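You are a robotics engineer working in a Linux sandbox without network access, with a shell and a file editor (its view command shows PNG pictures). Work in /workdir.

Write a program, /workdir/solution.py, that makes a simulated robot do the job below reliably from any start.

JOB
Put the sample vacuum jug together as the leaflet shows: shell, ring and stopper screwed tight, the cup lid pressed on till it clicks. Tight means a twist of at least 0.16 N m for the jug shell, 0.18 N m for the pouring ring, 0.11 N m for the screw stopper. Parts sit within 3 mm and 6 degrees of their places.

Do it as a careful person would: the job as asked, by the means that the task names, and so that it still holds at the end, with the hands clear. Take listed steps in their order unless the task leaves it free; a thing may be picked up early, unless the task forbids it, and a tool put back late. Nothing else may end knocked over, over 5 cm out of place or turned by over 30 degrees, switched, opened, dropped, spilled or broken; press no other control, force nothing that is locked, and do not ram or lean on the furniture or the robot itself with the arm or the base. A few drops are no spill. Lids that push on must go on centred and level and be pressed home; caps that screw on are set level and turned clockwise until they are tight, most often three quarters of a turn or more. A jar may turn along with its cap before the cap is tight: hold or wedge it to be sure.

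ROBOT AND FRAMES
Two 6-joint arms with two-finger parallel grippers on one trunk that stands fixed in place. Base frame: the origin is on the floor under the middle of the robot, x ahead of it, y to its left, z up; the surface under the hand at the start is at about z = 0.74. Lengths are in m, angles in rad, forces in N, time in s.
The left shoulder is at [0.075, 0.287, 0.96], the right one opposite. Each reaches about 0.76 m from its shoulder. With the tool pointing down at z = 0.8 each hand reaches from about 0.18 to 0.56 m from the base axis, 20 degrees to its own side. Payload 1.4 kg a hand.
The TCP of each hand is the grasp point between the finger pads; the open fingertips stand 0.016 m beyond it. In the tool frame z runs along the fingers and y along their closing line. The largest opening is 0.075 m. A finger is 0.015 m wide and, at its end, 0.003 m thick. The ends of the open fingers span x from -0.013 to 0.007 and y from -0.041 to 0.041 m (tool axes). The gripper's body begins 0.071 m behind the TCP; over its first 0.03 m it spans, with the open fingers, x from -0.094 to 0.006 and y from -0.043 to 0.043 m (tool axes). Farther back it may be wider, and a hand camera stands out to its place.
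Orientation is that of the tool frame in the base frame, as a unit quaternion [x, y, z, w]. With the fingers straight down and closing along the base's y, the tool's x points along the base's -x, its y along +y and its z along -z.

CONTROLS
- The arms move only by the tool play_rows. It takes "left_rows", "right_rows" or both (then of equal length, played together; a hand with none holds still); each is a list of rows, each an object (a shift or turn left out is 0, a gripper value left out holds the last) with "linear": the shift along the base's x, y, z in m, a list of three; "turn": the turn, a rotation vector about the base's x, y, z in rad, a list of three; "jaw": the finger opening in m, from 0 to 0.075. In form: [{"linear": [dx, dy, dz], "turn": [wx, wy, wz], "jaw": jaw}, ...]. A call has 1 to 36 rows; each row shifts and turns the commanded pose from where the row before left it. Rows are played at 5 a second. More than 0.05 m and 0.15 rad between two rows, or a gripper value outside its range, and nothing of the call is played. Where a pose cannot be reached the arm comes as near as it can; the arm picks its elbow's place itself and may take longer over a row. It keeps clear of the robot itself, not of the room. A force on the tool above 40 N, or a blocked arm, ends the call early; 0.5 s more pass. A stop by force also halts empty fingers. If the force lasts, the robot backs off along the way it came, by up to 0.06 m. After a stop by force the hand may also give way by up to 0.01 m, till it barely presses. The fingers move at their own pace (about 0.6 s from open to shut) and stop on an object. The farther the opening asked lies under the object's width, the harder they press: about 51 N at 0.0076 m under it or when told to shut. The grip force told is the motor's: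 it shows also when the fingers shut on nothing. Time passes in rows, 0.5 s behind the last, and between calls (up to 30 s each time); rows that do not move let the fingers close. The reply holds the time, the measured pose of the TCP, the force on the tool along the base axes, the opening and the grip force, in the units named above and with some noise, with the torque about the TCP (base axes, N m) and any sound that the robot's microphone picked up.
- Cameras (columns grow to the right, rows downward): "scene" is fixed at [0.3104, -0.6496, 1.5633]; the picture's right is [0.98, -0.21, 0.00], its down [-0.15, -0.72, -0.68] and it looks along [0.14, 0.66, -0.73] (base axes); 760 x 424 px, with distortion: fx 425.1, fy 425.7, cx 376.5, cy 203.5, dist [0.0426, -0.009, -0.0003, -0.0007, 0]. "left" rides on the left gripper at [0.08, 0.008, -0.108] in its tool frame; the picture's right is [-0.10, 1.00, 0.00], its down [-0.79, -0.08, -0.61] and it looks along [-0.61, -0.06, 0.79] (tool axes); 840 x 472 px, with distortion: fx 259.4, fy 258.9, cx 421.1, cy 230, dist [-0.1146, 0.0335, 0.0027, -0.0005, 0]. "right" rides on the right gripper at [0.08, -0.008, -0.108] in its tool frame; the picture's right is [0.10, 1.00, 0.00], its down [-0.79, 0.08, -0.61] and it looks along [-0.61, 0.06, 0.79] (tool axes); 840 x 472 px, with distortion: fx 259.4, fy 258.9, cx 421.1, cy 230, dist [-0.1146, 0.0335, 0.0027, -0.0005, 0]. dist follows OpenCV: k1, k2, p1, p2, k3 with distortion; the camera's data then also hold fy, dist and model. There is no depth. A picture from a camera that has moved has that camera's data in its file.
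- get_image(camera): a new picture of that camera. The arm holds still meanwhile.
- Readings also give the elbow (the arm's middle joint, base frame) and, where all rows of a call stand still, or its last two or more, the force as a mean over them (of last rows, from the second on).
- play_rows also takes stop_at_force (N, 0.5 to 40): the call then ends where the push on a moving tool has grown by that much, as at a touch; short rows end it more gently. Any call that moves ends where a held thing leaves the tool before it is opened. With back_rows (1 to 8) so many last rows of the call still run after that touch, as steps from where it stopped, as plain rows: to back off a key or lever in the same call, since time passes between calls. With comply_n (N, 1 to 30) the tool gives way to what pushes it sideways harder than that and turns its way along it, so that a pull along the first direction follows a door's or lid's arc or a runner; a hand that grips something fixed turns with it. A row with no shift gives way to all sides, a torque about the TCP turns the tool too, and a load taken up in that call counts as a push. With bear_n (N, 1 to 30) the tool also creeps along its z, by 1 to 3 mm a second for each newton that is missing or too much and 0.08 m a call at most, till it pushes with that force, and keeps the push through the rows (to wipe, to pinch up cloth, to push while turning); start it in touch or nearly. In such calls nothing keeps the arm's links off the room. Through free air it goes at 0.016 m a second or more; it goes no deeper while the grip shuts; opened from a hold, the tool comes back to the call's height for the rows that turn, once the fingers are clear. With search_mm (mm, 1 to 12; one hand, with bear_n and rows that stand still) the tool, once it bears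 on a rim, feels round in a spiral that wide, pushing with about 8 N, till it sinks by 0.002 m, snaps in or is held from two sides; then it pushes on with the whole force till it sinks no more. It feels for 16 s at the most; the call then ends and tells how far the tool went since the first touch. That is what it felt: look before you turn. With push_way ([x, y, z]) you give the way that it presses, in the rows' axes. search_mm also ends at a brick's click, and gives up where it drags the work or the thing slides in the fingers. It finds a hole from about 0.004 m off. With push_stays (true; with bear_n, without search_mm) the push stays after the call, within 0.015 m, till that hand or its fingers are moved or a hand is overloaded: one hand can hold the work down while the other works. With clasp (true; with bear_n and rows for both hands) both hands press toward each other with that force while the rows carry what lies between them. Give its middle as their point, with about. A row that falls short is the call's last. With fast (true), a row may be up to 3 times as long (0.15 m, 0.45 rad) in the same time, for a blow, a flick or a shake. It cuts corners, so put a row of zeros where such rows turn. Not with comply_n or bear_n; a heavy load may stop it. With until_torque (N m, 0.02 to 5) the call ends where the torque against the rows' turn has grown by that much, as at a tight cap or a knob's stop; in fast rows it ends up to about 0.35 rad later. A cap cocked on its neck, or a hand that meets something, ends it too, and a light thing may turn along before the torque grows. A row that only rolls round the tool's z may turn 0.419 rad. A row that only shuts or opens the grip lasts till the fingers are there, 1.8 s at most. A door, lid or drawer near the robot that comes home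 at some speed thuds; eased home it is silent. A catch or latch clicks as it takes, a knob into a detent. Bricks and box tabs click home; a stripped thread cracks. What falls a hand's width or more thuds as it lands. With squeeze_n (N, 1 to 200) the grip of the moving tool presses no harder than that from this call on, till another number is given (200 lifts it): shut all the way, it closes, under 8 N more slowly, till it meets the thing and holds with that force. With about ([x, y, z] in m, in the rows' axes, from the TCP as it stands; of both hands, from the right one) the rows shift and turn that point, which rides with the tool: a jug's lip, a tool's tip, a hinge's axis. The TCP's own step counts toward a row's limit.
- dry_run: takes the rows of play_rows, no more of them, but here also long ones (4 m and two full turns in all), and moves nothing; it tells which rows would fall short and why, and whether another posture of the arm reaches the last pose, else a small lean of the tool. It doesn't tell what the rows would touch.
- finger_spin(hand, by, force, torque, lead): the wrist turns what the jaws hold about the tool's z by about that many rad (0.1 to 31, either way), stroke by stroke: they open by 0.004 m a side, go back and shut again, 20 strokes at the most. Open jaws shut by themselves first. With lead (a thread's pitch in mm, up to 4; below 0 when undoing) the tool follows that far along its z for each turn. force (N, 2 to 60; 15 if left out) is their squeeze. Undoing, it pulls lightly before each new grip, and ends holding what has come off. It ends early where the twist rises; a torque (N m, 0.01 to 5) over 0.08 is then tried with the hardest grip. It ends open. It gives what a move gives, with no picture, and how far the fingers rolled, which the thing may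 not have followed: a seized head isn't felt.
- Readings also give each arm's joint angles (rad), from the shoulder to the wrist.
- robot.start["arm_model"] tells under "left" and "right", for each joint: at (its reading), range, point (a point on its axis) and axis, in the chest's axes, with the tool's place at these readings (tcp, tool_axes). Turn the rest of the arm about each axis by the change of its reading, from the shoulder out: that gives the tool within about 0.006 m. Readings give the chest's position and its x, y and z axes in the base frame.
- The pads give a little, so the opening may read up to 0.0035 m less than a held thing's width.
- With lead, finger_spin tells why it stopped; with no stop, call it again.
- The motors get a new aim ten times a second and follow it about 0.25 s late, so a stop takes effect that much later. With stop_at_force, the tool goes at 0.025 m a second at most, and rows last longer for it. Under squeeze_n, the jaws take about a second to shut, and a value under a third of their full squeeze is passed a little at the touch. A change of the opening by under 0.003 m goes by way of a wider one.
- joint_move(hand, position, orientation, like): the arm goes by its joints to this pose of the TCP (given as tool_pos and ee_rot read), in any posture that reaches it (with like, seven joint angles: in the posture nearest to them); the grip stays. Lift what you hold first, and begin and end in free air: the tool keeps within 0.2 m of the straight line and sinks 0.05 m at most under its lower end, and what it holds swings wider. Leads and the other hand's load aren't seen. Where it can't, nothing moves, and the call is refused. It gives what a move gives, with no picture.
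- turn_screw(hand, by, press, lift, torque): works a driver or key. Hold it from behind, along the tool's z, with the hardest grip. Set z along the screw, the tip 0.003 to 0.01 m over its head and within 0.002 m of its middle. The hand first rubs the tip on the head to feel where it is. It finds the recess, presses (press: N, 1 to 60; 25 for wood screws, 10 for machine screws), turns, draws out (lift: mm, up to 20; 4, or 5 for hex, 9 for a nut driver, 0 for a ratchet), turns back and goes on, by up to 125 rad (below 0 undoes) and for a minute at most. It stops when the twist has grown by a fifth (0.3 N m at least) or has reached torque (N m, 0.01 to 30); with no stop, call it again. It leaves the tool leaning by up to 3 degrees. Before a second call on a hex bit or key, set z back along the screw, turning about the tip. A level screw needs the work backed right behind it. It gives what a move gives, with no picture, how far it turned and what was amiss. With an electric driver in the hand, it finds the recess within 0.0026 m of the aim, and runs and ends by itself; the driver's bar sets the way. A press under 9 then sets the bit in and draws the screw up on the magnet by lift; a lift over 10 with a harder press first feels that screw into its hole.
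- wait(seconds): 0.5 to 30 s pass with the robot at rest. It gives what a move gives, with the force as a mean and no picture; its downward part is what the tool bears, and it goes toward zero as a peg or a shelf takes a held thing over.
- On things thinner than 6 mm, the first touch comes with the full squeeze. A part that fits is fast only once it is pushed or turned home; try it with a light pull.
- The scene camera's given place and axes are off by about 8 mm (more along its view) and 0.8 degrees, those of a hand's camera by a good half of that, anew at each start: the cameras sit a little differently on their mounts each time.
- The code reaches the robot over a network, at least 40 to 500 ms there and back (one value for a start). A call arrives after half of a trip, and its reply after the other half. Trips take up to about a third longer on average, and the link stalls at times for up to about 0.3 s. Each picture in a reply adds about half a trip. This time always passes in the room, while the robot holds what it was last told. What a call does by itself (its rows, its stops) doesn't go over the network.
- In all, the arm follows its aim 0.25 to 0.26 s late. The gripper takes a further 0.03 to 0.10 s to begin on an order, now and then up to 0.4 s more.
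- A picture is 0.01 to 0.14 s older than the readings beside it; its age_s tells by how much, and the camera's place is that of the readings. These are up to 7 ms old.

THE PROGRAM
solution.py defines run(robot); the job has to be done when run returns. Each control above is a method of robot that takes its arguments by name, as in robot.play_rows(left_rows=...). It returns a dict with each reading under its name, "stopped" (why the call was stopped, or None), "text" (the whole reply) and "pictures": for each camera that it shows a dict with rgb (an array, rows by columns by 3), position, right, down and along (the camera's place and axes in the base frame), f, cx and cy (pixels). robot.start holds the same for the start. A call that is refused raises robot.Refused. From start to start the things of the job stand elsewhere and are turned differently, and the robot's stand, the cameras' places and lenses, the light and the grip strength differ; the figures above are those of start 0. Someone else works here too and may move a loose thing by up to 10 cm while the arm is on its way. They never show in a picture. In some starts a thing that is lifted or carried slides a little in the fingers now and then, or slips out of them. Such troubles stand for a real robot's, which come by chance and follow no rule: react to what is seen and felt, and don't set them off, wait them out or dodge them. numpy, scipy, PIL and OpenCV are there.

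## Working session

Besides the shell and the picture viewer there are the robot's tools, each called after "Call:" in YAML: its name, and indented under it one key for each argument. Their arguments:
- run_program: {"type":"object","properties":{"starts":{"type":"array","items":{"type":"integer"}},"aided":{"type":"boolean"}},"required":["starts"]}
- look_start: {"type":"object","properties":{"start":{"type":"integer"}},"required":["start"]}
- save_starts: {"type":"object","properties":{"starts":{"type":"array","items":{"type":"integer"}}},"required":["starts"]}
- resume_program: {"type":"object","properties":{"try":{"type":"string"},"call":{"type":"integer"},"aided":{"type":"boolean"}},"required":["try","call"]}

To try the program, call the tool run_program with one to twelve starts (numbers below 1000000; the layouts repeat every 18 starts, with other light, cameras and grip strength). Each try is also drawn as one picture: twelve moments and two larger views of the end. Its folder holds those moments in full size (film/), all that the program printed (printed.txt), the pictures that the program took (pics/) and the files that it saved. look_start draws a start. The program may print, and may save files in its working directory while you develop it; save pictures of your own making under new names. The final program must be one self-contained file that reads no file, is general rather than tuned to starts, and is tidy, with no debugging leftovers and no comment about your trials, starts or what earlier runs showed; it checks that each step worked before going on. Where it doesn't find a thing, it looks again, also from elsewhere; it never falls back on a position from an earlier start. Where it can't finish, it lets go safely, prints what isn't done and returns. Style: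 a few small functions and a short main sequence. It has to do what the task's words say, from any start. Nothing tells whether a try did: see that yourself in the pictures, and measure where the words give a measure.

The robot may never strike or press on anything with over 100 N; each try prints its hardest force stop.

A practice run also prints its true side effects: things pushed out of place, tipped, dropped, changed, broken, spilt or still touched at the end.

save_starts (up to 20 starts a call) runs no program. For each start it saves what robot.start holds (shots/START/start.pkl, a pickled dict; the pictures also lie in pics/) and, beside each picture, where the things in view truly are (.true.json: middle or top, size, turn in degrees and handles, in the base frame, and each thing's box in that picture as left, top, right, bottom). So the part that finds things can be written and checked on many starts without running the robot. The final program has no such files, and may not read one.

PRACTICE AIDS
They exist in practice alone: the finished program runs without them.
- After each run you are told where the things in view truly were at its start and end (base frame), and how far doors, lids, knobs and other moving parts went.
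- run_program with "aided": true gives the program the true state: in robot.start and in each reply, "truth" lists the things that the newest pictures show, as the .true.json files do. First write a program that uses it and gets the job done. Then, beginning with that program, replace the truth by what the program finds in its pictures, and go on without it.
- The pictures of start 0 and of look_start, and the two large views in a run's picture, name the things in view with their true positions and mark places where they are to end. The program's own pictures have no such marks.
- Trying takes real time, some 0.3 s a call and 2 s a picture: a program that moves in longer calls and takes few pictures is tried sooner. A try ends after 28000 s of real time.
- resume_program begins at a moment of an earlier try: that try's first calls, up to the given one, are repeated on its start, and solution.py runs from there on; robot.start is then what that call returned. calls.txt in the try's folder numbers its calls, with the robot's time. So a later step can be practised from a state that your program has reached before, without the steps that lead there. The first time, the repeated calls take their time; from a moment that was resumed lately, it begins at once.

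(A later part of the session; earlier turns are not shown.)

View /workdir/v/z.png

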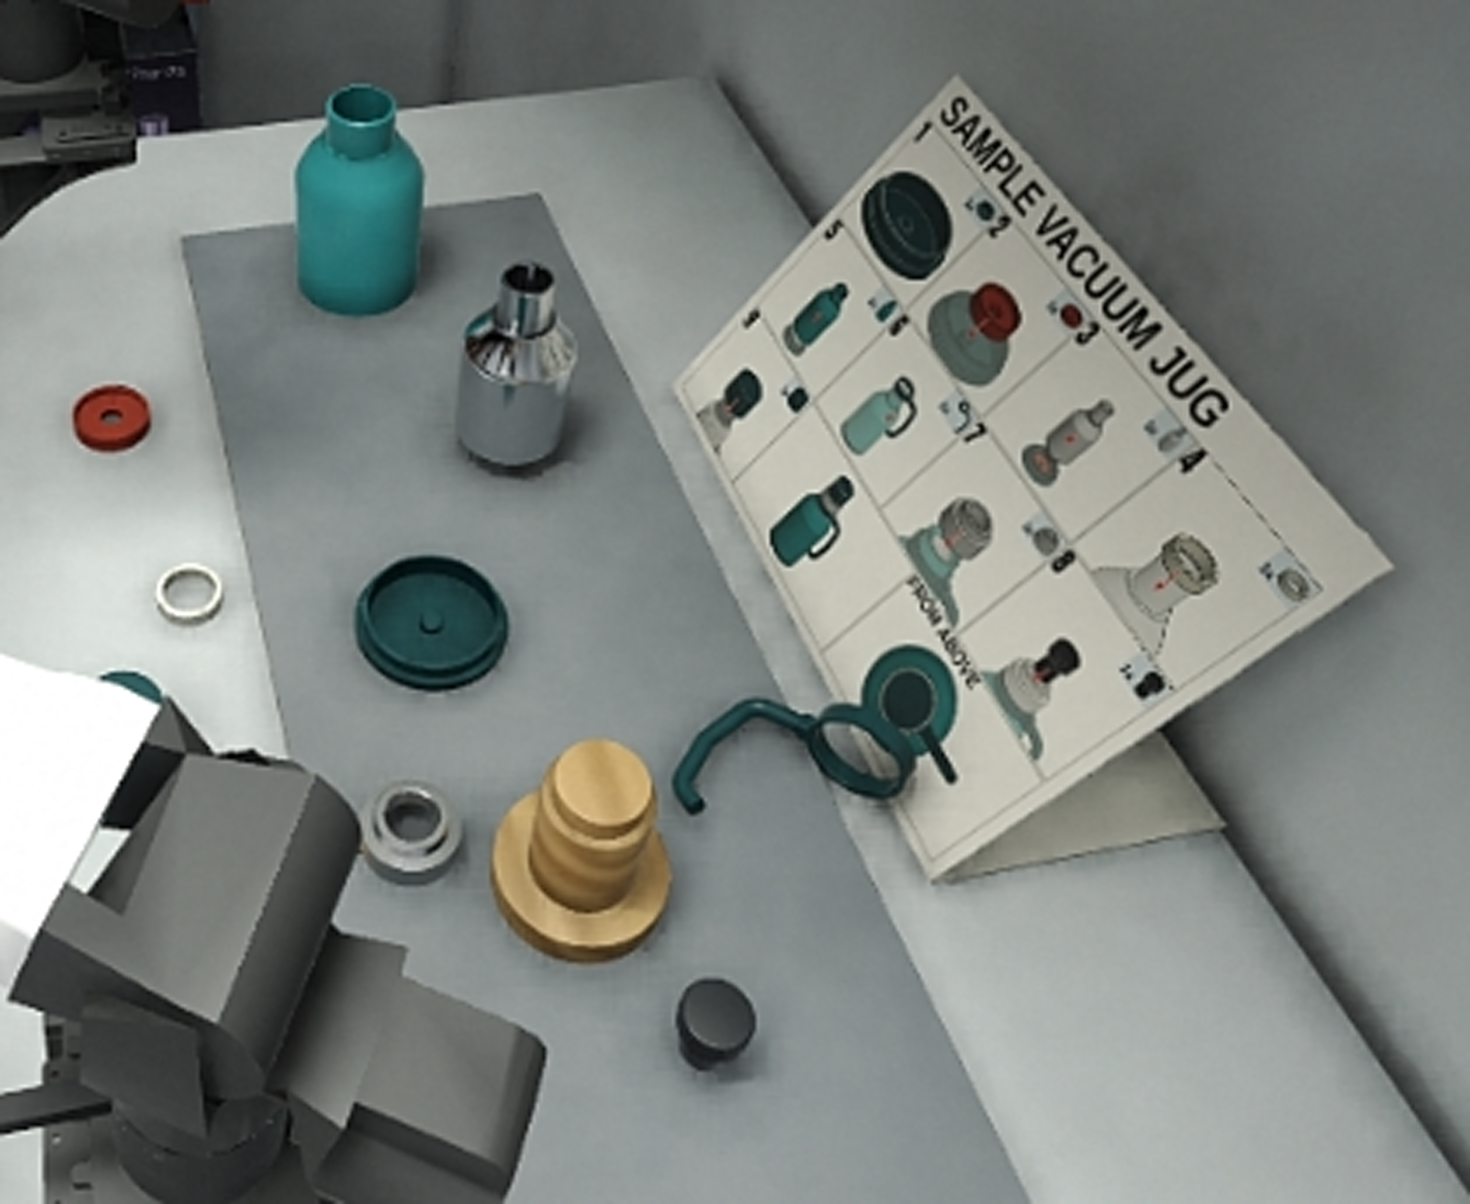

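View /workdir/v/sc0.png

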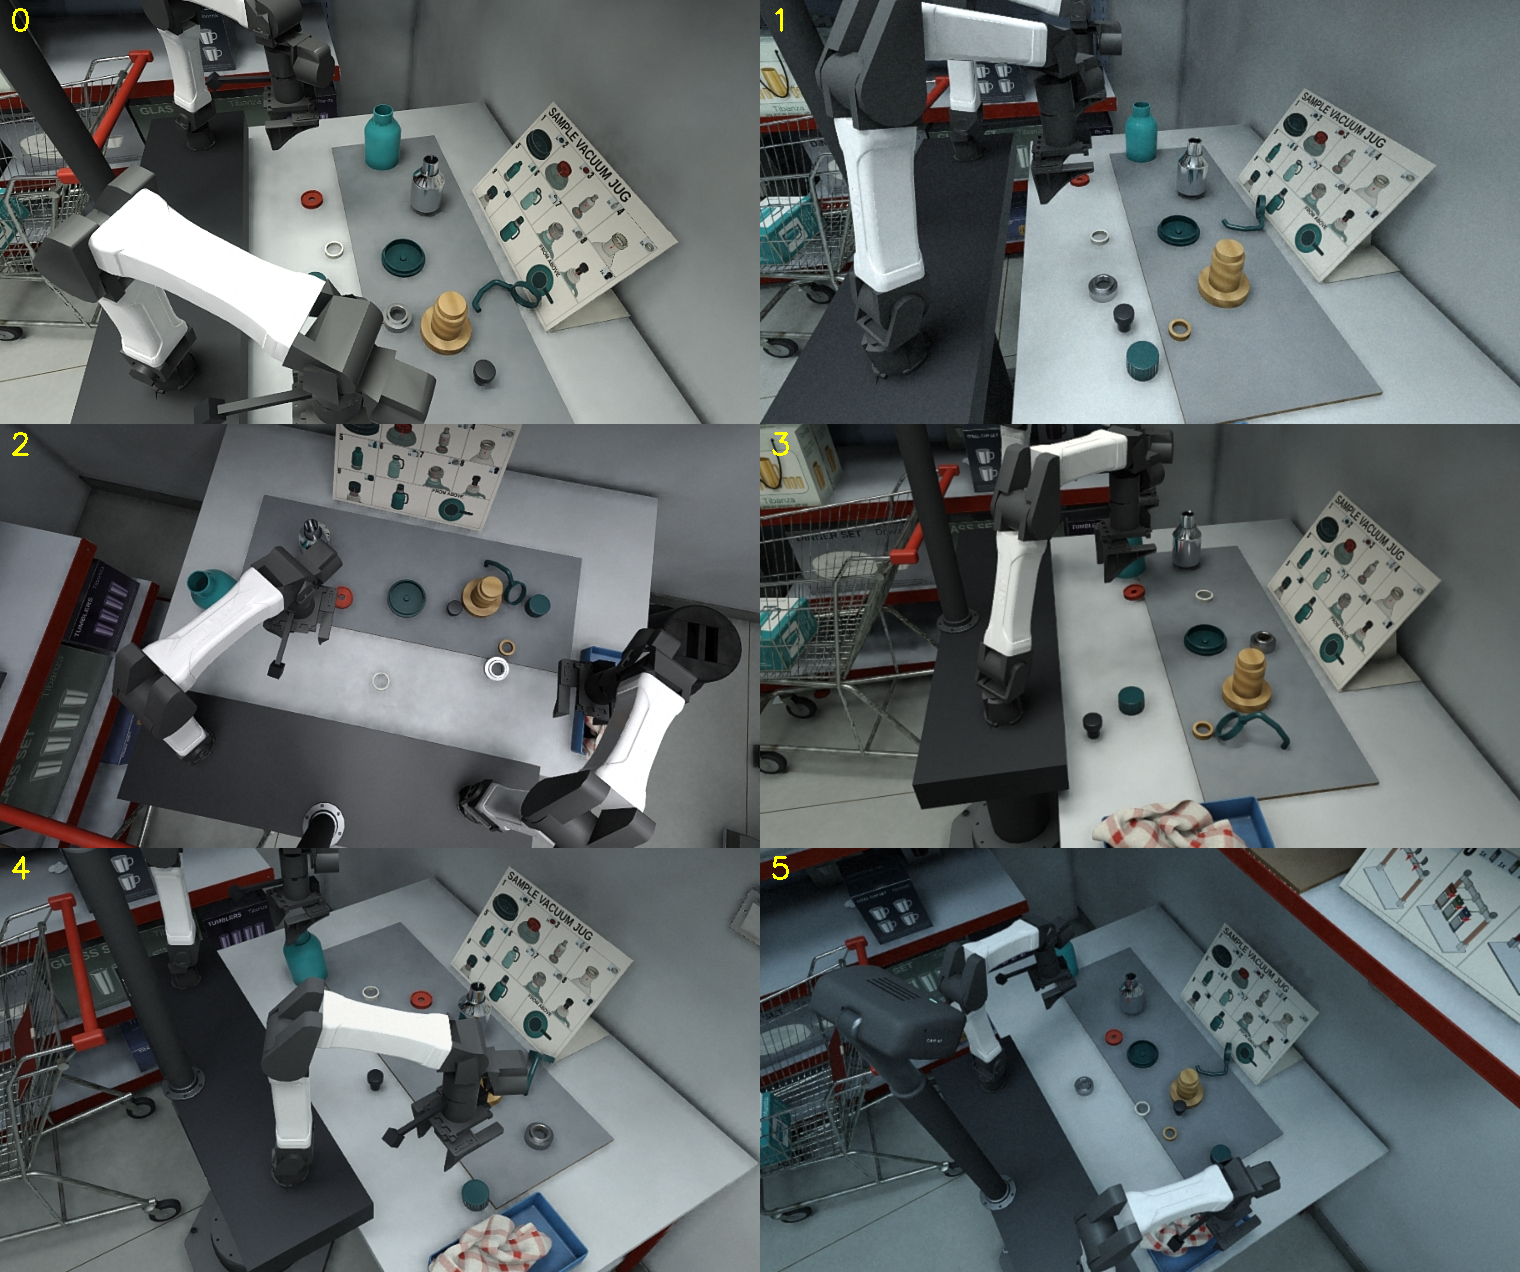

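View /workdir/v/sc1.png

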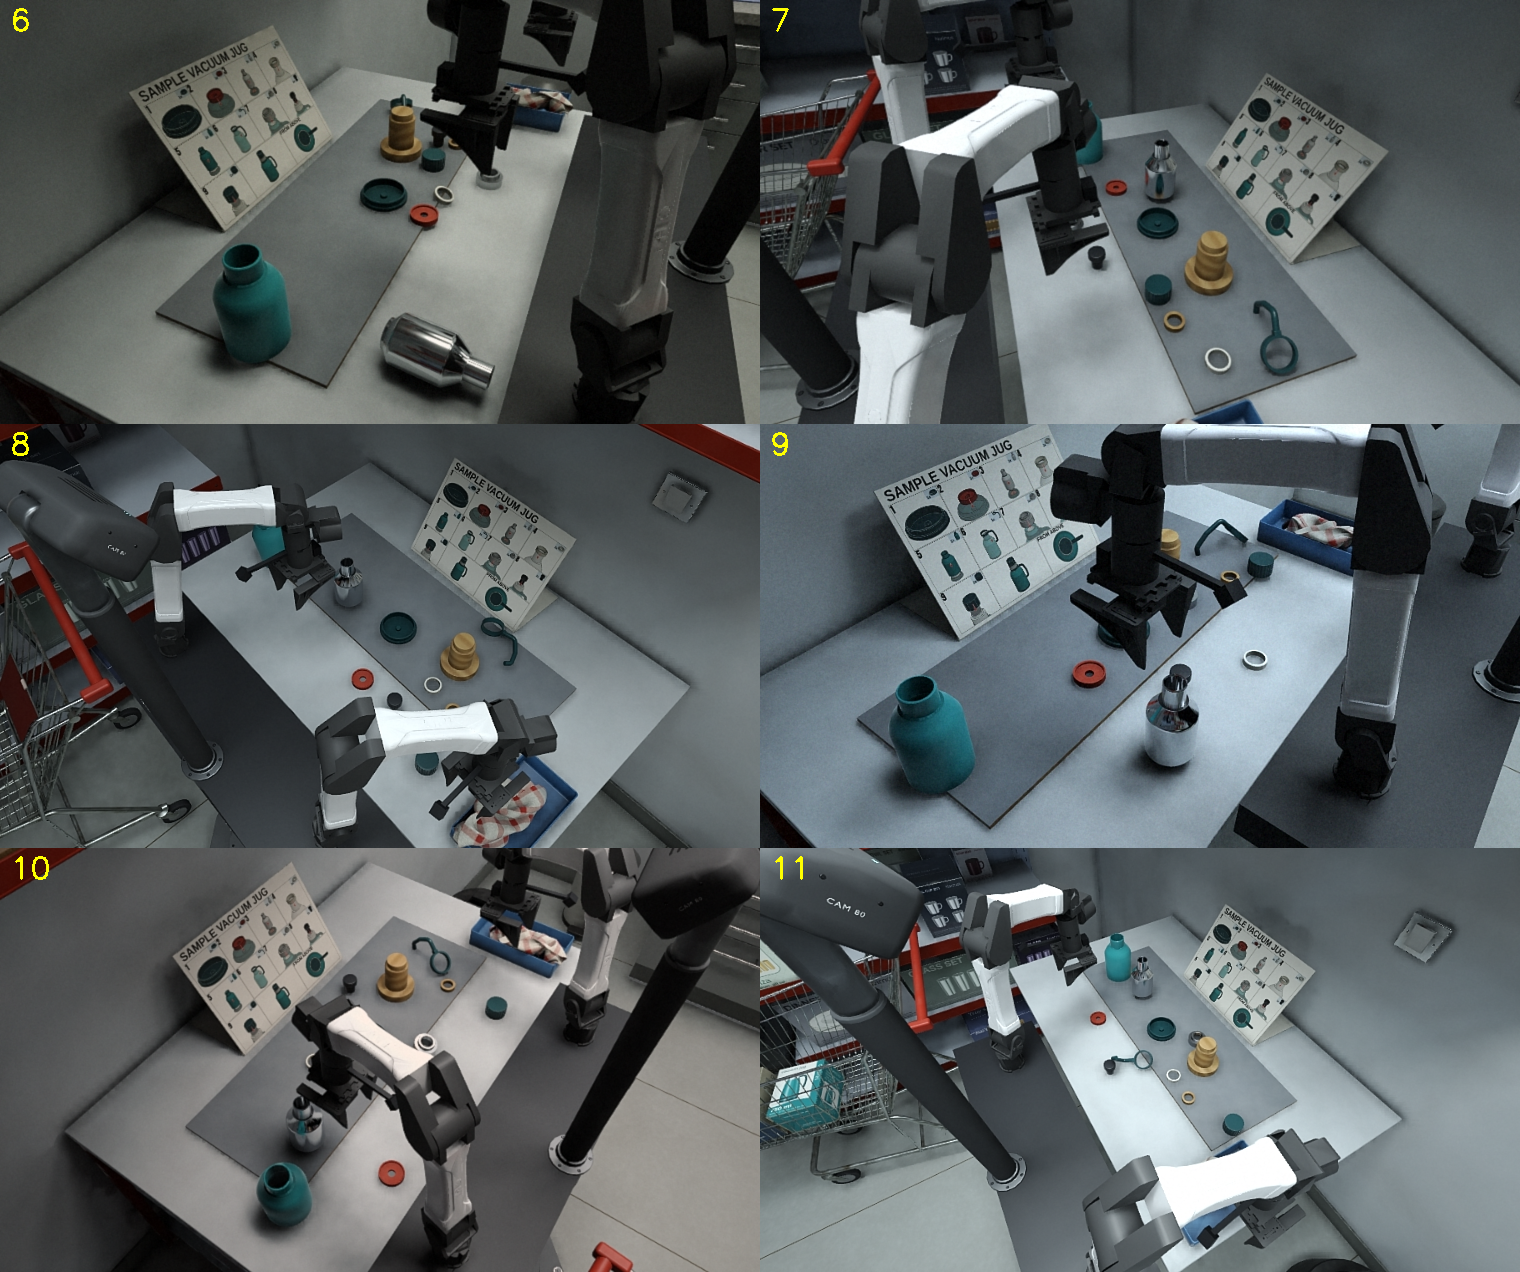

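View /workdir/v/sc2.png

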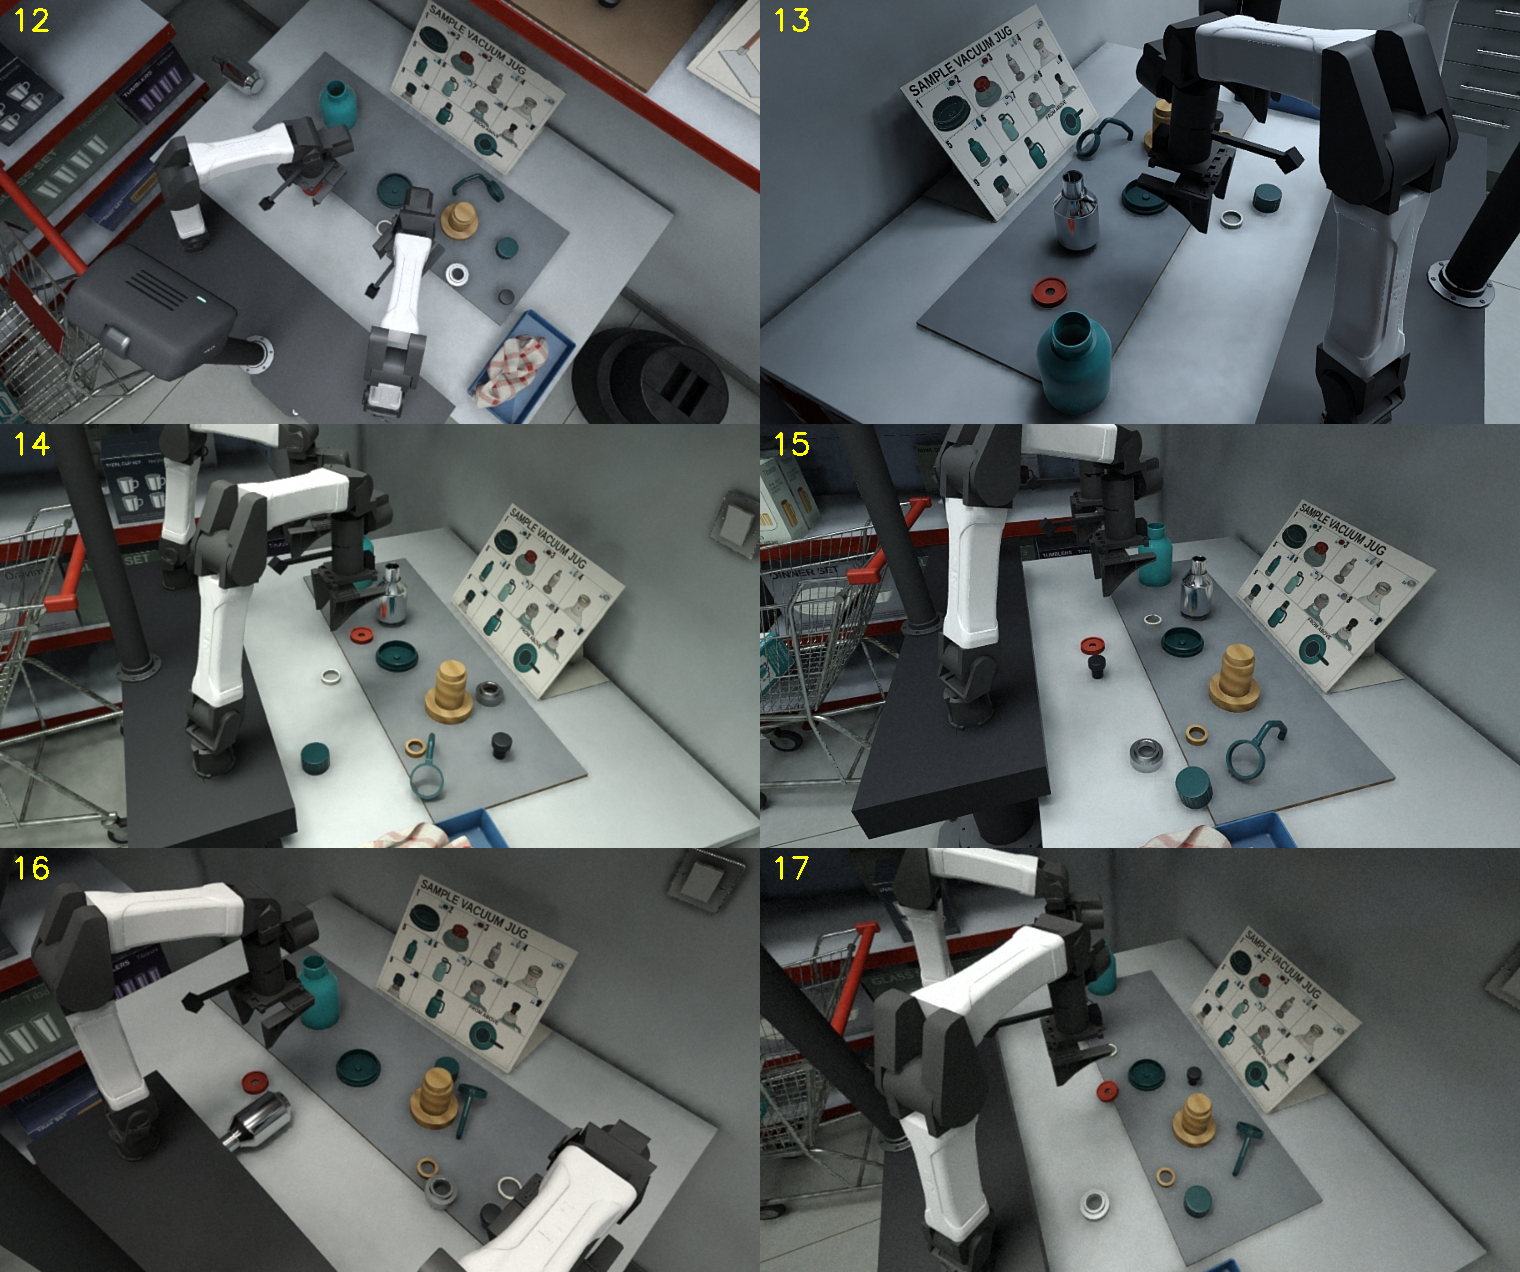

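```bash
cd /workdir; python3 -c "
import json,collections
D=collections.defaultdict(dict)
for i in range(18):
    for c in ['scene','left','right']:
        for t in json.load(open(f'shots/{i}/pics/000_{c}.true.json'))['things']:
            D[t['name']][i]=t
for n,d in D.items():
    print(n)
    if n in('tea towel',): continue
    if n=='jug handle':
        for i,t in d.items(): print('  ',i,{k:v for k,v in t.items() if k not in('name','box')})
    else:
        print('   ',' '.join(f\"{i}:({t['centre'][0]:.3f},{t['centre'][1]:.3f},{t['centre'][2]:.3f})\"+(f\"T{t['tilt']}\" if t['tilt'] else '') for i,t in d.items()), {tuple(t['size']) for t in d.values()})
"
```

```text
rubber cushion
    0:(0.316,0.157,0.746) 1:(0.338,0.317,0.746) 2:(0.472,0.086,0.755) 3:(0.371,0.208,0.751)T10 4:(0.583,0.043,0.755) 5:(0.458,0.325,0.755) 6:(0.403,-0.054,0.755) 7:(0.503,0.443,0.755) 8:(0.379,-0.031,0.746) 9:(0.527,0.304,0.755) 10:(0.257,0.192,0.746) 11:(0.387,0.434,0.746) 12:(0.370,0.209,0.751)T10 13:(0.547,0.216,0.755) 14:(0.455,0.077,0.755) 15:(0.298,-0.021,0.746) 16:(0.318,0.355,0.746) 17:(0.390,0.010,0.754)T16 {(0.058, 0.058, 0.013)}
silvered glass liner
    0:(0.602,0.075,0.829) 1:(0.635,0.185,0.829) 2:(0.583,0.174,0.829) 3:(0.537,0.324,0.829) 4:(0.627,-0.112,0.829) 5:(0.573,0.404,0.829) 6:(0.266,0.266,0.779)T91 7:(0.604,0.383,0.829) 8:(0.524,0.190,0.829) 9:(0.323,0.346,0.820) 10:(0.457,0.230,0.829) 11:(0.589,0.466,0.829) 12:(0.490,0.599,0.779)T91 13:(0.567,0.085,0.829) 14:(0.551,0.123,0.829) 15:(0.585,0.041,0.829) 16:(0.242,0.248,0.779)T91 17:(0.401,0.242,0.829) {(0.08, 0.08, 0.16)}
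neck seal
    0:(0.351,-0.019,0.746) 1:(0.367,0.044,0.746) 2:(0.281,-0.058,0.746) 3:(0.548,0.152,0.755) 4:(0.480,0.131,0.755) 5:(0.403,0.054,0.755) 6:(0.390,-0.138,0.754)T21 7:(0.520,-0.104,0.755) 8:(0.496,-0.170,0.755) 9:(0.316,0.079,0.746) 10:(0.575,0.053,0.755) 11:(0.485,0.085,0.755) 12:(0.403,-0.027,0.755) 13:(0.326,-0.103,0.746) 14:(0.340,-0.036,0.746) 15:(0.465,0.030,0.755) 16:(0.509,-0.190,0.755) 17:(0.441,0.141,0.755) {(0.045, 0.045, 0.012)}
jug handle
   0 {'centre': [0.682, -0.24, 0.767], 'size': [0.118, 0.062, 0.105], 'yaw': 129.0, 'tilt': 92, 'foot_top_z': [0.722, 0.813]}
   1 {'centre': [0.729, 0.047, 0.765], 'size': [0.118, 0.062, 0.105], 'yaw': -110.0, 'tilt': 90, 'foot_top_z': [0.723, 0.808]}
   2 {'centre': [0.605, -0.312, 0.763], 'size': [0.118, 0.062, 0.105], 'yaw': 49.0, 'tilt': 44, 'foot_top_z': [0.685, 0.842]}
   3 {'centre': [0.524, -0.342, 0.763], 'size': [0.118, 0.062, 0.105], 'yaw': -27.0, 'tilt': 44, 'foot_top_z': [0.684, 0.842]}
   4 {'centre': [0.674, -0.301, 0.761], 'size': [0.118, 0.062, 0.105], 'yaw': -153.0, 'tilt': 46, 'foot_top_z': [0.68, 0.841]}
   5 {'centre': [0.681, 0.084, 0.768], 'size': [0.118, 0.062, 0.105], 'yaw': -130.0, 'tilt': 92, 'foot_top_z': [0.721, 0.815]}
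   6 {'centre': [0.603, -0.419, 0.763], 'size': [0.118, 0.062, 0.105], 'yaw': 117.0, 'tilt': 44, 'foot_top_z': [0.685, 0.842]}
   7 {'centre': [0.63, -0.086, 0.763], 'size': [0.118, 0.062, 0.105], 'yaw': 77.0, 'tilt': 44, 'foot_top_z': [0.685, 0.842]}
   8 {'centre': [0.706, -0.205, 0.773], 'size': [0.118, 0.062, 0.105], 'yaw': -63.0, 'tilt': 93, 'foot_top_z': [0.721, 0.825]}
   9 {'centre': [0.567, -0.197, 0.763], 'size': [0.118, 0.062, 0.105], 'yaw': 67.0, 'tilt': 44, 'foot_top_z': [0.685, 0.842]}
   10 {'centre': [0.532, -0.416, 0.763], 'size': [0.118, 0.062, 0.105], 'yaw': -17.0, 'tilt': 44, 'foot_top_z': [0.684, 0.842]}
   11 {'centre': [0.387, 0.187, 0.792], 'size': [0.118, 0.062, 0.105], 'yaw': 142.0, 'tilt': 145, 'foot_top_z': [0.718, 0.866]}
   12 {'centre': [0.635, -0.157, 0.771], 'size': [0.118, 0.062, 0.105], 'yaw': 72.0, 'tilt': 90, 'foot_top_z': [0.723, 0.819]}
   13 {'centre': [0.663, -0.211, 0.763], 'size': [0.118, 0.062, 0.105], 'yaw': -126.0, 'tilt': 44, 'foot_top_z': [0.684, 0.842]}
   14 {'centre': [0.435, -0.355, 0.763], 'size': [0.118, 0.062, 0.105], 'yaw': 59.0, 'tilt': 44, 'foot_top_z': [0.685, 0.842]}
   15 {'centre': [0.526, -0.421, 0.763], 'size': [0.118, 0.062, 0.105], 'yaw': 24.0, 'tilt': 44, 'foot_top_z': [0.685, 0.842]}
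   16 {'centre': [0.58, -0.028, 0.763], 'size': [0.118, 0.062, 0.105], 'yaw': -155.0, 'tilt': 44, 'foot_top_z': [0.685, 0.842]}
   17 {'centre': [0.616, -0.268, 0.763], 'size': [0.118, 0.062, 0.105], 'yaw': -139.0, 'tilt': 44, 'foot_top_z': [0.685, 0.842]}
jug shell
    0:(0.532,0.280,0.833) 1:(0.545,0.430,0.833) 2:(0.402,0.377,0.829)T6 3:(0.364,0.337,0.830)T7 4:(0.364,0.286,0.830)T7 5:(0.450,0.685,0.830)T8 6:(0.534,0.328,0.833) 7:(0.470,0.638,0.833) 8:(0.468,0.473,0.829)T7 9:(0.581,0.585,0.833) 10:(0.397,0.376,0.829)T6 11:(0.566,0.613,0.833) 12:(0.580,0.285,0.833) 13:(0.414,0.343,0.831)T9 14:(0.531,0.336,0.833) 15:(0.543,0.259,0.833) 16:(0.555,0.414,0.833) 17:(0.521,0.435,0.833) {(0.101, 0.101, 0.168)}
pouring ring
    0:(0.455,-0.227,0.764) 1:(0.356,-0.125,0.755) 2:(0.371,-0.336,0.760)T10 3:(0.633,-0.065,0.764) 4:(0.572,-0.437,0.764) 5:(0.291,0.215,0.755) 6:(0.318,-0.246,0.755) 7:(0.356,0.331,0.755) 8:(0.574,-0.342,0.764) 9:(0.518,0.020,0.764) 10:(0.374,-0.144,0.760)T11 11:(0.635,0.169,0.764) 12:(0.425,-0.253,0.764) 13:(0.581,-0.428,0.764) 14:(0.642,-0.222,0.764) 15:(0.330,-0.370,0.755) 16:(0.411,-0.104,0.764) 17:(0.271,-0.250,0.755) {(0.059, 0.059, 0.03)}
screw stopper
    0:(0.581,-0.375,0.772) 1:(0.384,-0.220,0.763) 2:(0.496,-0.203,0.772) 3:(0.217,-0.268,0.763) 4:(0.340,-0.134,0.763) 5:(0.493,-0.009,0.772) 6:(0.473,-0.341,0.772) 7:(0.383,0.196,0.763) 8:(0.386,-0.143,0.763) 9:(0.388,0.223,0.763) 10:(0.645,-0.196,0.772) 11:(0.321,0.207,0.763) 12:(0.455,-0.384,0.772) 13:(0.465,-0.381,0.772) 14:(0.579,-0.373,0.772) 15:(0.290,-0.126,0.763) 16:(0.429,-0.201,0.772) 17:(0.610,-0.046,0.772) {(0.038, 0.038, 0.046)}
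cup lid
    0:(0.296,-0.117,0.757) 1:(0.401,-0.305,0.757) 2:(0.552,-0.414,0.766) 3:(0.303,-0.202,0.757) 4:(0.370,-0.481,0.762)T11 5:(0.512,-0.186,0.766) 6:(0.452,-0.243,0.766) 7:(0.476,0.070,0.766) 8:(0.339,-0.302,0.757) 9:(0.446,-0.177,0.766) 10:(0.283,-0.355,0.757) 11:(0.537,-0.143,0.766) 12:(0.565,-0.312,0.766) 13:(0.279,-0.184,0.757) 14:(0.239,-0.264,0.757) 15:(0.382,-0.460,0.763)T15 16:(0.635,0.072,0.766) 17:(0.466,-0.329,0.766) {(0.054, 0.054, 0.034)}
tea towel
blue towel tub
    0:(0.340,-0.615,0.767) 2:(0.340,-0.615,0.767) 4:(0.340,-0.615,0.767) 5:(0.340,-0.315,0.767) 6:(0.340,-0.615,0.767) 7:(0.390,-0.265,0.767) 8:(0.390,-0.515,0.767) 9:(0.390,-0.365,0.767) 10:(0.340,-0.615,0.767) 11:(0.390,-0.265,0.767) 12:(0.340,-0.515,0.767) 16:(0.340,-0.315,0.767) {(0.14, 0.26, 0.055)}
jug base
    0:(0.505,-0.080,0.760) 1:(0.555,0.020,0.760) 2:(0.505,-0.080,0.760) 3:(0.505,-0.030,0.760) 4:(0.505,-0.080,0.760) 5:(0.505,0.220,0.760) 6:(0.505,-0.080,0.760) 7:(0.555,0.270,0.760) 8:(0.555,0.020,0.760) 9:(0.555,0.170,0.760) 10:(0.505,-0.080,0.760) 11:(0.555,0.270,0.760) 12:(0.505,0.020,0.760) 13:(0.505,-0.080,0.760) 14:(0.505,-0.030,0.760) 15:(0.505,-0.080,0.760) 16:(0.505,0.220,0.760) 17:(0.505,0.020,0.760) {(0.102, 0.102, 0.022)}
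grey work board
    0:(0.555,-0.080,0.800) 1:(0.605,0.020,0.800) 2:(0.555,-0.080,0.800) 3:(0.555,-0.030,0.800) 5:(0.555,0.220,0.800) 6:(0.555,-0.080,0.800) 7:(0.605,0.270,0.800) 8:(0.605,0.020,0.800) 10:(0.555,-0.080,0.800) 11:(0.605,0.270,0.800) 12:(0.555,0.020,0.800) 13:(0.555,-0.080,0.800) 14:(0.555,-0.030,0.800) 15:(0.555,-0.080,0.800) 16:(0.555,0.220,0.800) 17:(0.555,0.020,0.800) {(0.88, 0.32, 0.12)}
```

```bash
cd /workdir; pip list 2>/dev/null | head -30; which gcc g++ cc; cat > kin.py <<'E'
import numpy as np
from scipy.spatial.transform import Rotation as Rot
SIDE={'left':1,'right':-1}
LO=np.array([-2.583,-1.535,0.035,-1.535,0.035,-2.059]); HI=np.array([3.019,2.059,3.054,1.535,3.106,2.059])
L1,L2,BEND,L3,L4,CRANK=0.264,0.25224,0.24017,0.074,0.1663,0.044
def rx(a): c,s=np.cos(a),np.sin(a); return np.array([[1,0,0],[0,c,-s],[0,s,c]])
def ry(a): c,s=np.cos(a),np.sin(a); return np.array([[c,0,s],[0,1,0],[-s,0,c]])
def rz(a): c,s=np.cos(a),np.sin(a); return np.array([[c,-s,0],[s,c,0],[0,0,1]])
def fk(hand,q,pts=False):
    s=SIDE[hand]
    R=rz(-s*q[0]); p0=np.array([0.06,0.3*s,0.96])+R[:,0]*0.02
    p1=p0+R@ry(q[1])[:,2]*L1
    p2=p1+R@ry(q[1]+q[2]-BEND)[:,2]*L2
    R=R@ry(q[1]+q[2]+q[3]); p3=p2+R[:,2]*L3
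    R=R@rx(-s*(q[4]-np.pi/2)); p4=p3+R[:,2]*L4
    R=R@rz(-s*q[5]); p=p4+R[:,0]*CRANK
    return (p,R,[p0,p1,p2,p3,p4]) if pts else (p,R)
def ik(hand,p,R):
    s=SIDE[hand]
    w=p-R[:,0]*CRANK-R[:,2]*L4-np.array([0.06,0.3*s,0.96])
    yaw=np.arctan2(w[1],w[0]); M=rz(-yaw)@R
    pitch=np.arctan2(M[0,2],M[2,2]); pitch=(pitch+np.pi/2)%(2*np.pi)-np.pi/2
    side=-np.arcsin(np.clip(M[1,2],-1,1)); roll=np.arctan2(M[1,0],M[1,1])
    r=np.hypot(w[0],w[1])-0.02-L3*np.sin(pitch); h=w[2]-L3*np.cos(pitch); d=np.hypot(r,h)
    c=(d*d-L1*L1-L2*L2)/(2*L1*L2)
    if abs(c)>1: return None
    e=np.arccos(c); q2=np.arctan2(r,h)-np.arctan2(L2*np.sin(e),L1+L2*c)
    return np.array([-s*yaw,q2,e+BEND,pitch-q2-e-BEND,np.pi/2-s*side,-s*roll])
def margin(hand,p,R):
    q=ik(hand,p,R)
    if q is None: return -1
    return min((q-LO).min(),(HI-q).min(),q[2]-BEND-0.25)
def tool(yaw,pitch):
    return rz(yaw)@ry(np.pi-pitch)
E
python3 -c "
import pickle,numpy as np
from kin import *
np.set_printoptions(precision=4,suppress=True)
for i in range(0,18,3):
  s=pickle.load(open(f'shots/{i}/start.pkl','rb'))
  for h in SIDE:
    m=s['arm_model'][h]; q=np.delete(m['at'],2); p,R=fk(h,q)
    print(h,(p-np.array(m['tcp'])-s['chest position'])*1000,np.abs(R.T-np.array(m['tool_axes'])).max().round(4),np.abs(ik(h,p,R)-q).max().round(5),(p-s[h+'_tool_pos'])*1000)
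for z in [0.76,0.85,0.92,0.97,1.02,1.1]:
  print(z,end=': ')
  for pd in [0,15,30,45,60,75,90]:
    rs=[r for r in np.arange(0.1,0.9,0.005) if margin('left',np.array([0.06+r,0.3,z]),tool(0,np.radians(pd)))>0.05]
    print(pd,(round(min(rs),2),round(max(rs),2)) if rs else None,end='  ')
  print()
" | sed 's/np.float64//g'
```

```text
left [-0.1481 -0.3153 -0.1452] 0.0001 0.0 [-0.0481 -0.1153 -0.0452]
right [-0.0767 -0.2298 -0.0905] 0.0001 0.0 [0.2233 0.1702 0.1095]
left [0.1991 0.119  0.0093] 0.0001 0.0 [-0.0009  0.219   0.1093]
right [0.1753 0.1144 0.0203] 0.0001 0.0 [0.2753 0.0144 0.0203]
left [-0.2277  0.005   0.1423] 0.0001 0.0 [-0.1277 -0.095   0.1423]
right [-0.2206 -0.0621  0.1271] 0.0002 0.0 [ 0.0794  0.0379 -0.0729]
left [ 0.0144  0.1151 -0.0746] 0.0002 0.0 [-0.0856  0.1151 -0.0746]
right [-0.0072  0.0324  0.013 ] 0.0001 0.0 [-0.1072  0.1324  0.013 ]
left [-0.0315 -0.0812 -0.2179] 0.0001 0.0 [-0.0315  0.0188 -0.1179]
right [-0.0262 -0.1152 -0.1525] 0.0 0.0 [-0.0262 -0.1152  0.1475]
left [-0.0582 -0.0162  0.1726] 0.0002 0.0 [-0.1582 -0.1162  0.0726]
right [-0.0791  0.0264  0.1504] 0.0001 0.0 [ 0.0209  0.0264 -0.1496]
0.76: 0 ((0.1), (0.48))  15 ((0.13), (0.55))  30 ((0.2), (0.61))  45 ((0.26), (0.67))  60 ((0.33), (0.71))  75 ((0.47), (0.74))  90 ((0.6), (0.75))  
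0.85: 0 ((0.1), (0.47))  15 ((0.1), (0.53))  30 ((0.1), (0.6))  45 ((0.2), (0.66))  60 ((0.3), (0.71))  75 ((0.36), (0.75))  90 ((0.55), (0.77))  
0.92: 0 ((0.1), (0.43))  15 ((0.1), (0.51))  30 ((0.1), (0.58))  45 ((0.11), (0.64))  60 ((0.18), (0.7))  75 ((0.32), (0.75))  90 ((0.45), (0.77))  
0.97: 0 ((0.1), (0.38))  15 ((0.1), (0.48))  30 ((0.1), (0.55))  45 ((0.1), (0.62))  60 ((0.15), (0.69))  75 ((0.22), (0.74))  90 ((0.35), (0.77))  
1.02: 0 ((0.19), (0.26))  15 ((0.1), (0.44))  30 ((0.1), (0.52))  45 ((0.1), (0.6))  60 ((0.13), (0.67))  75 ((0.19), (0.72))  90 ((0.24), (0.76))  
1.1: 0 None  15 None  30 ((0.15), (0.45))  45 ((0.1), (0.54))  60 ((0.13), (0.62))  75 ((0.15), (0.69))  90 ((0.2), (0.74))  which: no gcc in (/usr/local/sbin:/usr/local/bin:/usr/sbin:/usr/bin:/sbin:/bin)
which: no g++ in (/usr/local/sbin:/usr/local/bin:/usr/sbin:/usr/bin:/sbin:/bin)
which: no cc in (/usr/local/sbin:/usr/local/bin:/usr/sbin:/usr/bin:/sbin:/bin)
```

```bash
cd /workdir; cat > lib0.py <<'E'
import pickle
np.set_printoptions(precision=4,suppress=True,linewidth=200)
LOG=[]
def pose(r,h): return np.array(r[h+'_tool_pos']),Rot.from_quat(r[h+'_ee_rot']).as_matrix()
def rv(R): return Rot.from_matrix(R).as_rotvec()
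class Arm:
    def __init__(s,robot,h):
        s.robot,s.h=robot,h; s.r=robot.start; s.p,s.R=pose(s.r,h)
    def go(s,p=None,R=None,jaw=None,step=0.03,astep=0.12,still=0,**kw):
        p=s.p if p is None else np.array(p,float); R=s.R if R is None else R
        d=p-s.p; w=rv(R@s.R.T); n=int(max(1,np.ceil(np.linalg.norm(d)/step),np.ceil(np.linalg.norm(w)/astep)))
        row={'linear':list(d/n),'turn':list(w/n)}
        if jaw is not None: row['jaw']=jaw
        rows=[row]*n+[{}]*still
        for i in range(0,len(rows),36):
            s.r=s.robot.play_rows(**{s.h+'_rows':rows[i:i+36]},**kw)
            if s.r['stopped']: break
        s.p,s.R=p,R
        s.show()
        return s.r
    def show(s,t=''):
        mp,mR=pose(s.r,s.h); r=s.r; h=s.h
        print(t,h,'t%.1f'%r['clock'],'at',mp,'err',((mp-s.p)*1000).round(1),np.degrees(rv(mR@s.R.T)).round(1),'F',r[h+'_contact_force'],'M',r[h+'_moment'],'w',r[h+'_width'],r[h+'_grasp_force'],r['stopped'] or '')
def snap(robot,cam,tag=''):
    r=robot.get_image(camera=cam); LOG.append((tag,cam,r)); pickle.dump(LOG,open('log.pkl','wb')); return r
E
cat > e1.py <<'E'
def run(robot):
    import os,sys
    print(os.getcwd(),os.path.exists('/workdir/kin.py'),[a for a in dir(robot) if a[0]!='_'])
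    L,R=Arm(robot,'left'),Arm(robot,'right')
    r=L.go([0.30,0.1,1.0],tool(-0.3,0.3)); print(r['text']); print(r.keys(),r['pictures'].keys())
    for i in range(3): L.go()
    r=snap(robot,'left'); print(r['text']); print(r.keys()); print(r['truth'][:2])
    L.go([0.55,-0.02,1.02],tool(-0.3,0.35),still=2); snap(robot,'left','leaflet')
    L.go([0.62,-0.08,1.0],tool(-0.3,0.35),still=2); snap(robot,'left','leaflet')
    L.go([0.3,0.25,1.0],tool(0,0),still=2); snap(robot,'left')
    R.go([0.42,-0.15,0.95],tool(0.45,0.0),still=2); snap(robot,'right')
    R.go([0.45,-0.11,0.84],tool(0.5,0.1),still=2); snap(robot,'right')
    snap(robot,'scene')
    R.go([0.42,-0.125,0.80],tool(0.5,0.3),jaw=0,still=2); snap(robot,'right')
    R.go([0.42,-0.125,0.775],tool(0.5,0.3),jaw=0,still=2); snap(robot,'right')
    r=R.go([0.47,-0.10,0.775],tool(0.5,0.3),jaw=0,step=0.005,stop_at_force=15,still=2); print(r['text']); snap(robot,'right')
    snap(robot,'scene')
E
cat kin.py lib0.py e1.py > solution.py
```

```text
(no output)
```

Call:
run_program:
  starts: [0]
  aided: true

```text
start 0: the program ran to its end; ended at 26 s after 23 calls; force stops 0; side effects: vj base is still touched; picture: runs/002_start0/film.png
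truly, at the start (base frame, m): rubber cushion middle [0.316, 0.157, 0.746], turned 92.0 degrees; silvered glass liner middle [0.602, 0.075, 0.829], turned 104.0 degrees; neck seal middle [0.351, -0.019, 0.746], turned 163.0 degrees; jug handle middle [0.682, -0.24, 0.767], turned 129.0 degrees; jug shell middle [0.532, 0.28, 0.833], turned 169.0 degrees; pouring ring middle [0.455, -0.227, 0.764], turned 115.0 degrees; screw stopper middle [0.581, -0.375, 0.772], turned -136.0 degrees; cup lid middle [0.296, -0.117, 0.757], turned 98.0 degrees; tea towel middle [0.323, -0.597, 0.78], its own corners [[0.295, -0.564, 0.745], [0.418, -0.642, 0.745], [0.387, -0.558, 0.745], [0.222, -0.571, 0.745]], 17% lying open; blue towel tub middle [0.34, -0.615, 0.767], turned -90.0 degrees; jug base middle [0.505, -0.08, 0.76], turned -90.0 degrees; grey work board middle [0.555, -0.08, 0.8], turned -90.0 degrees
truly, at the end (base frame, m): rubber cushion middle [0.316, 0.157, 0.746], turned 92.0 degrees; silvered glass liner middle [0.602, 0.075, 0.829], turned 104.0 degrees; neck seal middle [0.351, -0.019, 0.746], turned 163.0 degrees; jug handle middle [0.682, -0.24, 0.767], turned 129.0 degrees; jug shell middle [0.532, 0.28, 0.833], turned 169.0 degrees; pouring ring middle [0.455, -0.227, 0.764], turned 115.0 degrees; screw stopper middle [0.581, -0.375, 0.772], turned -136.0 degrees; cup lid middle [0.296, -0.117, 0.757], turned 98.0 degrees; jug base middle [0.513, -0.076, 0.76], turned -89.0 degrees; grey work board middle [0.555, -0.08, 0.8], turned -90.0 degrees; jug leaflet middle [0.844, -0.098, 0.873], turned -90.0 degrees
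0.  -1.5 -0.5] [0.1 0.3 0.2] F [0.3, 0.2, -0.4] M [-0.01, 0.01, 0.01] w 0.075 0.1 
 left t4.2 at [0.3    0.0985 0.9995] err [ 0.  -1.5 -0.5] [0.1 0.3 0.2] F [0.7, 0.2, 0.7] M [0.01, -0.03, 0.01] w 0.075 0.0 
taken
dict_keys(['stopped', 'text', 'taken', 'truth', 'pictures'])
[{'name': 'rubber cushion', 'centre': [0.316, 0.157, 0.746], 'size': [0.058, 0.058, 0.013], 'yaw': 92.0, 'tilt': 0, 'foot_top_z': [0.74, 0.753]}, {'name': 'silvered glass liner', 'centre': [0.602, 0.075, 0.829], 'size': [0.08, 0.08, 0.16], 'yaw': 104.0, 'tilt': 0, 'foot_top_z': [0.749, 0.909]}]
 left t6.6 at [0.4613 0.0188 1.0237] err [-88.7  38.8   3.7] [-2.4 -2.9  0.1] F [-2.2, 1.5, -1.7] M [-0.09, -0.08, -0.01] w 0.075 0.3 
 left t7.8 at [0.473  0.0101 1.0133] err [-147.    90.1   13.3] [-3.  -3.9  0.2] F [-2.5, 1.5, -1.1] M [-0.11, -0.18, 0.01] w 0.075 0.0 
 left t11.8 at [0.1652 0.3256 1.0089] err [-134.8   75.6    8.9] [ 0.1 -1.4 -1.8] F [-0.5, -0.4, 0.3] M [0.01, 0.01, 0.02] w 0.075 0.1 
 right t15.6 at [ 0.4216 -0.1491  0.9511] err [1.6 0.9 1.1] [ 0.4 -0.7 -0.1] F [-0.4, -0.6, 0.4] M [-0.02, 0.0, 0.02] w 0.075 0.1 
 right t18.0 at [ 0.4499 -0.11    0.8421] err [-0.1  0.   2.1] [ 0.1 -0.3 -0.1] F [-0.7, 0.0, 0.9] M [0.0, -0.05, -0.03] w 0.075 0.1 
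 right t20.2 at [ 0.4198 -0.1236  0.7972] err [-0.2  1.4 -2.8] [-0.4  0.2 -0.1] F [0.1, 0.6, -0.2] M [-0.02, -0.01, 0.0] w 0.0 39.8 
 right t21.8 at [ 0.4215 -0.1224  0.776 ] err [1.5 2.6 1. ] [-0.  -0.3 -0.1] F [0.0, 0.0, 0.1] M [-0.01, 0.01, 0.01] w 0.0 39.2 
 right t25.6 at [ 0.4672 -0.1011  0.7774] err [-2.8 -1.1  2.4] [-0.5  0.5 -0. ] F [-1.3, -0.6, 0.2] M [0.0, -0.03, -0.03] w 0.0 39.3 
clock: 25.6
left_tool_pos: [0.165, 0.3256, 1.0087]
left_ee_rot: [0.015, 1.0, 0.001, 0.012]
left_contact_force: [-0.5, -0.8, 1.4]
left_mean force: [-0.15, -0.29, -0.1]
left_moment: [0.03, -0.01, -0.01]
left_width: 0.075
left_grasp_force: 0.0
left_joint angles: [-0.166, -0.476, 0.0, 2.065, 1.529, 1.567, -0.195]
left_elbow: [-0.0399, 0.283, 1.1951]
right_tool_pos: [0.4672, -0.1011, 0.7774]
right_ee_rot: [-0.245, 0.959, 0.034, 0.14]
right_contact_force: [-1.3, -0.6, 0.2]
right_mean force: [-1.45, -0.38, 0.42]
right_moment: [0.0, -0.03, -0.03]
right_width: 0.0
right_grasp_force: 39.3
right_joint angles: [0.456, 0.791, 0.0, 1.539, 0.52, 1.56, -0.044]
right_elbow: [0.247, -0.209, 1.1459]
right joints allow a turn about the tool's z of: [2.094, -2.094]
chest position: [0.0001, 0.0003, 0.9601]
chest axes: [[1.0, 0.0, 0.0], [0.0, 1.0, 0.0], [0.0, 0.0, 1.0]]
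```

```bash
cd /workdir; ls runs/002_start0 runs/002_start0/*/; head -c 2500 runs/002_start0/printed.txt; cat runs/002_start0/calls.txt | head -8
```

```text
runs/002_start0:
calls.txt
film
film.png
log.pkl
pics
printed.txt
solution.py

runs/002_start0/film/:
00_0s.png
01_7s.png
02_7s.png
03_12s.png
04_18s.png
05_18s.png
06_19s.png
07_19s.png
08_26s.png
09_26s.png
10_26s.png
11_26s.png

runs/002_start0/pics/:
000_left.json
000_left.png
000_right.json
000_right.png
000_scene.json
000_scene.png
005_left.json
005_left.png
008_left.json
008_left.png
010_left.json
010_left.png
013_left.json
013_left.png
015_right.json
015_right.png
018_right.json
018_right.png
019_scene.json
019_scene.png
021_right.json
021_right.png
023_right.json
023_right.png
026_right.json
026_right.png
027_scene.json
027_scene.png
/workdir/runs/002_start0 True ['Refused', 'start']
 left t1.5 at [0.3    0.0985 0.9997] err [ 0.  -1.5 -0.3] [0.2 0.2 0.2] F [1.2, -0.8, 1.1] M [0.01, 0.0, -0.02] w 0.075 0.0 
clock: 1.5
left_tool_pos: [0.3, 0.0985, 0.9997]
left_ee_rot: [0.146, 0.978, -0.021, 0.146]
left_contact_force: [1.2, -0.8, 1.1]
left_moment: [0.01, 0.0, -0.02]
left_width: 0.075
left_grasp_force: 0.0
left_joint angles: [0.707, 0.063, 0.0, 1.672, 1.136, 1.688, 0.394]
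left_elbow: [0.088, 0.276, 1.2231]
right_tool_pos: [0.2603, -0.468, 0.9687]
right_ee_rot: [-0.002, 1.0, -0.007, 0.0]
right_contact_force: [0.2, 0.4, -0.7]
right_moment: [0.02, 0.0, -0.03]
right_width: 0.075
right_grasp_force: 0.2
right_joint angles: [-0.595, 0.086, 0.0, 1.78, 1.267, 1.581, -0.599]
right_elbow: [0.0949, -0.3241, 1.223]
left joints allow a turn about the tool's z of: [2.618, -1.745]
chest position: [0.0001, 0.0003, 0.9601]
chest axes: [[1.0, 0.0, 0.0], [0.0, 1.0, 0.0], [0.0, 0.0, 1.0]]
dict_keys(['stopped', 'text', 'clock', 'left_tool_pos', 'left_ee_rot', 'left_contact_force', 'left_moment', 'left_width', 'left_grasp_force', 'left_joint angles', 'left_elbow', 'right_tool_pos', 'right_ee_rot', 'right_contact_force', 'right_moment', 'right_width', 'right_grasp_force', 'right_joint angles', 'right_elbow', "left joints allow a turn about the tool's z of", 'chest position', 'chest axes', 'truth', 'pictures']) dict_keys([])
 left t2.4 at [0.3    0.0985 0.9996] err [ 0.  -1.5 -0.4] [0.1 0.3 0.2] F [0.4, 0.9, -0.6] M [0.04, 0.03, -0.01] w 0.075 0.2 
 left t3.3 at [0.3    0.0985 0.9995] err [ 0.  -1.5 -0.5] [0.1 0.3 0.2] F [0.3, 0.2, -0.4] M [-0.01, 0.01, 0.01] w 0.075 0.1 
 left t4.2 at [0.3    0.0985 0.9995] err [ 0.  -1.5 -0.5] [0.1 0.3 0.2] F [0.7, 0.2, 0.7] M [0.01, -0.03, 0.01] w 0.075 0.0 
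taken
dict_keys(['stopped', 'text', 'taken', 'truth', 'pictures'])
[{'name': 'rubber cushion', 'centre': [0.316, 0.157, 0.746], 'size': [0.058, 0.058, 0.013], 'yaw': 92.0, 'tilt': 0, 'foot_top_z': [0.74, 0.753]}, {'name': 'silvered glass liner', 'centre': [0.602, 0.075, 0.829], 'size': [0.08, 0.08, 0.16], 'yaw': 104.0, 'tilt': 0, 'foot_top_z': [0.749, 0.909]}]
 left t6.6 at [0.4613 0.0188 1.0237] err [-88.7  38.8   3.7] [-2.4 -2.9  0.1] F [-2.2, 1.5, -1.7] M [-0.09, -0.08, -0.01] w 0.075 0.3 
 left t7.8 at [0.473  0.0101 1.0133] err [-147.    90.1   13.3] [-3.  -3.9  0.2] F [-2.5, 1.5, -1.1] M [-0.11, -0.18, 0.01] w 0.075 0.0 
 left t11.8 at [0.1652 0.3256 1.0089] err [-134.8   75.6    8.9] [ 0.1 -1.4 -1.8] F [-0.5, -0.4, 01 1.5 s play_rows
2 2.4 s play_rows
3 3.3 s play_rows
4 4.2 s play_rows
5 4.4 s get_image
6 6.6 s play_rows
7 6.8 s get_image
8 7.8 s play_rows
```

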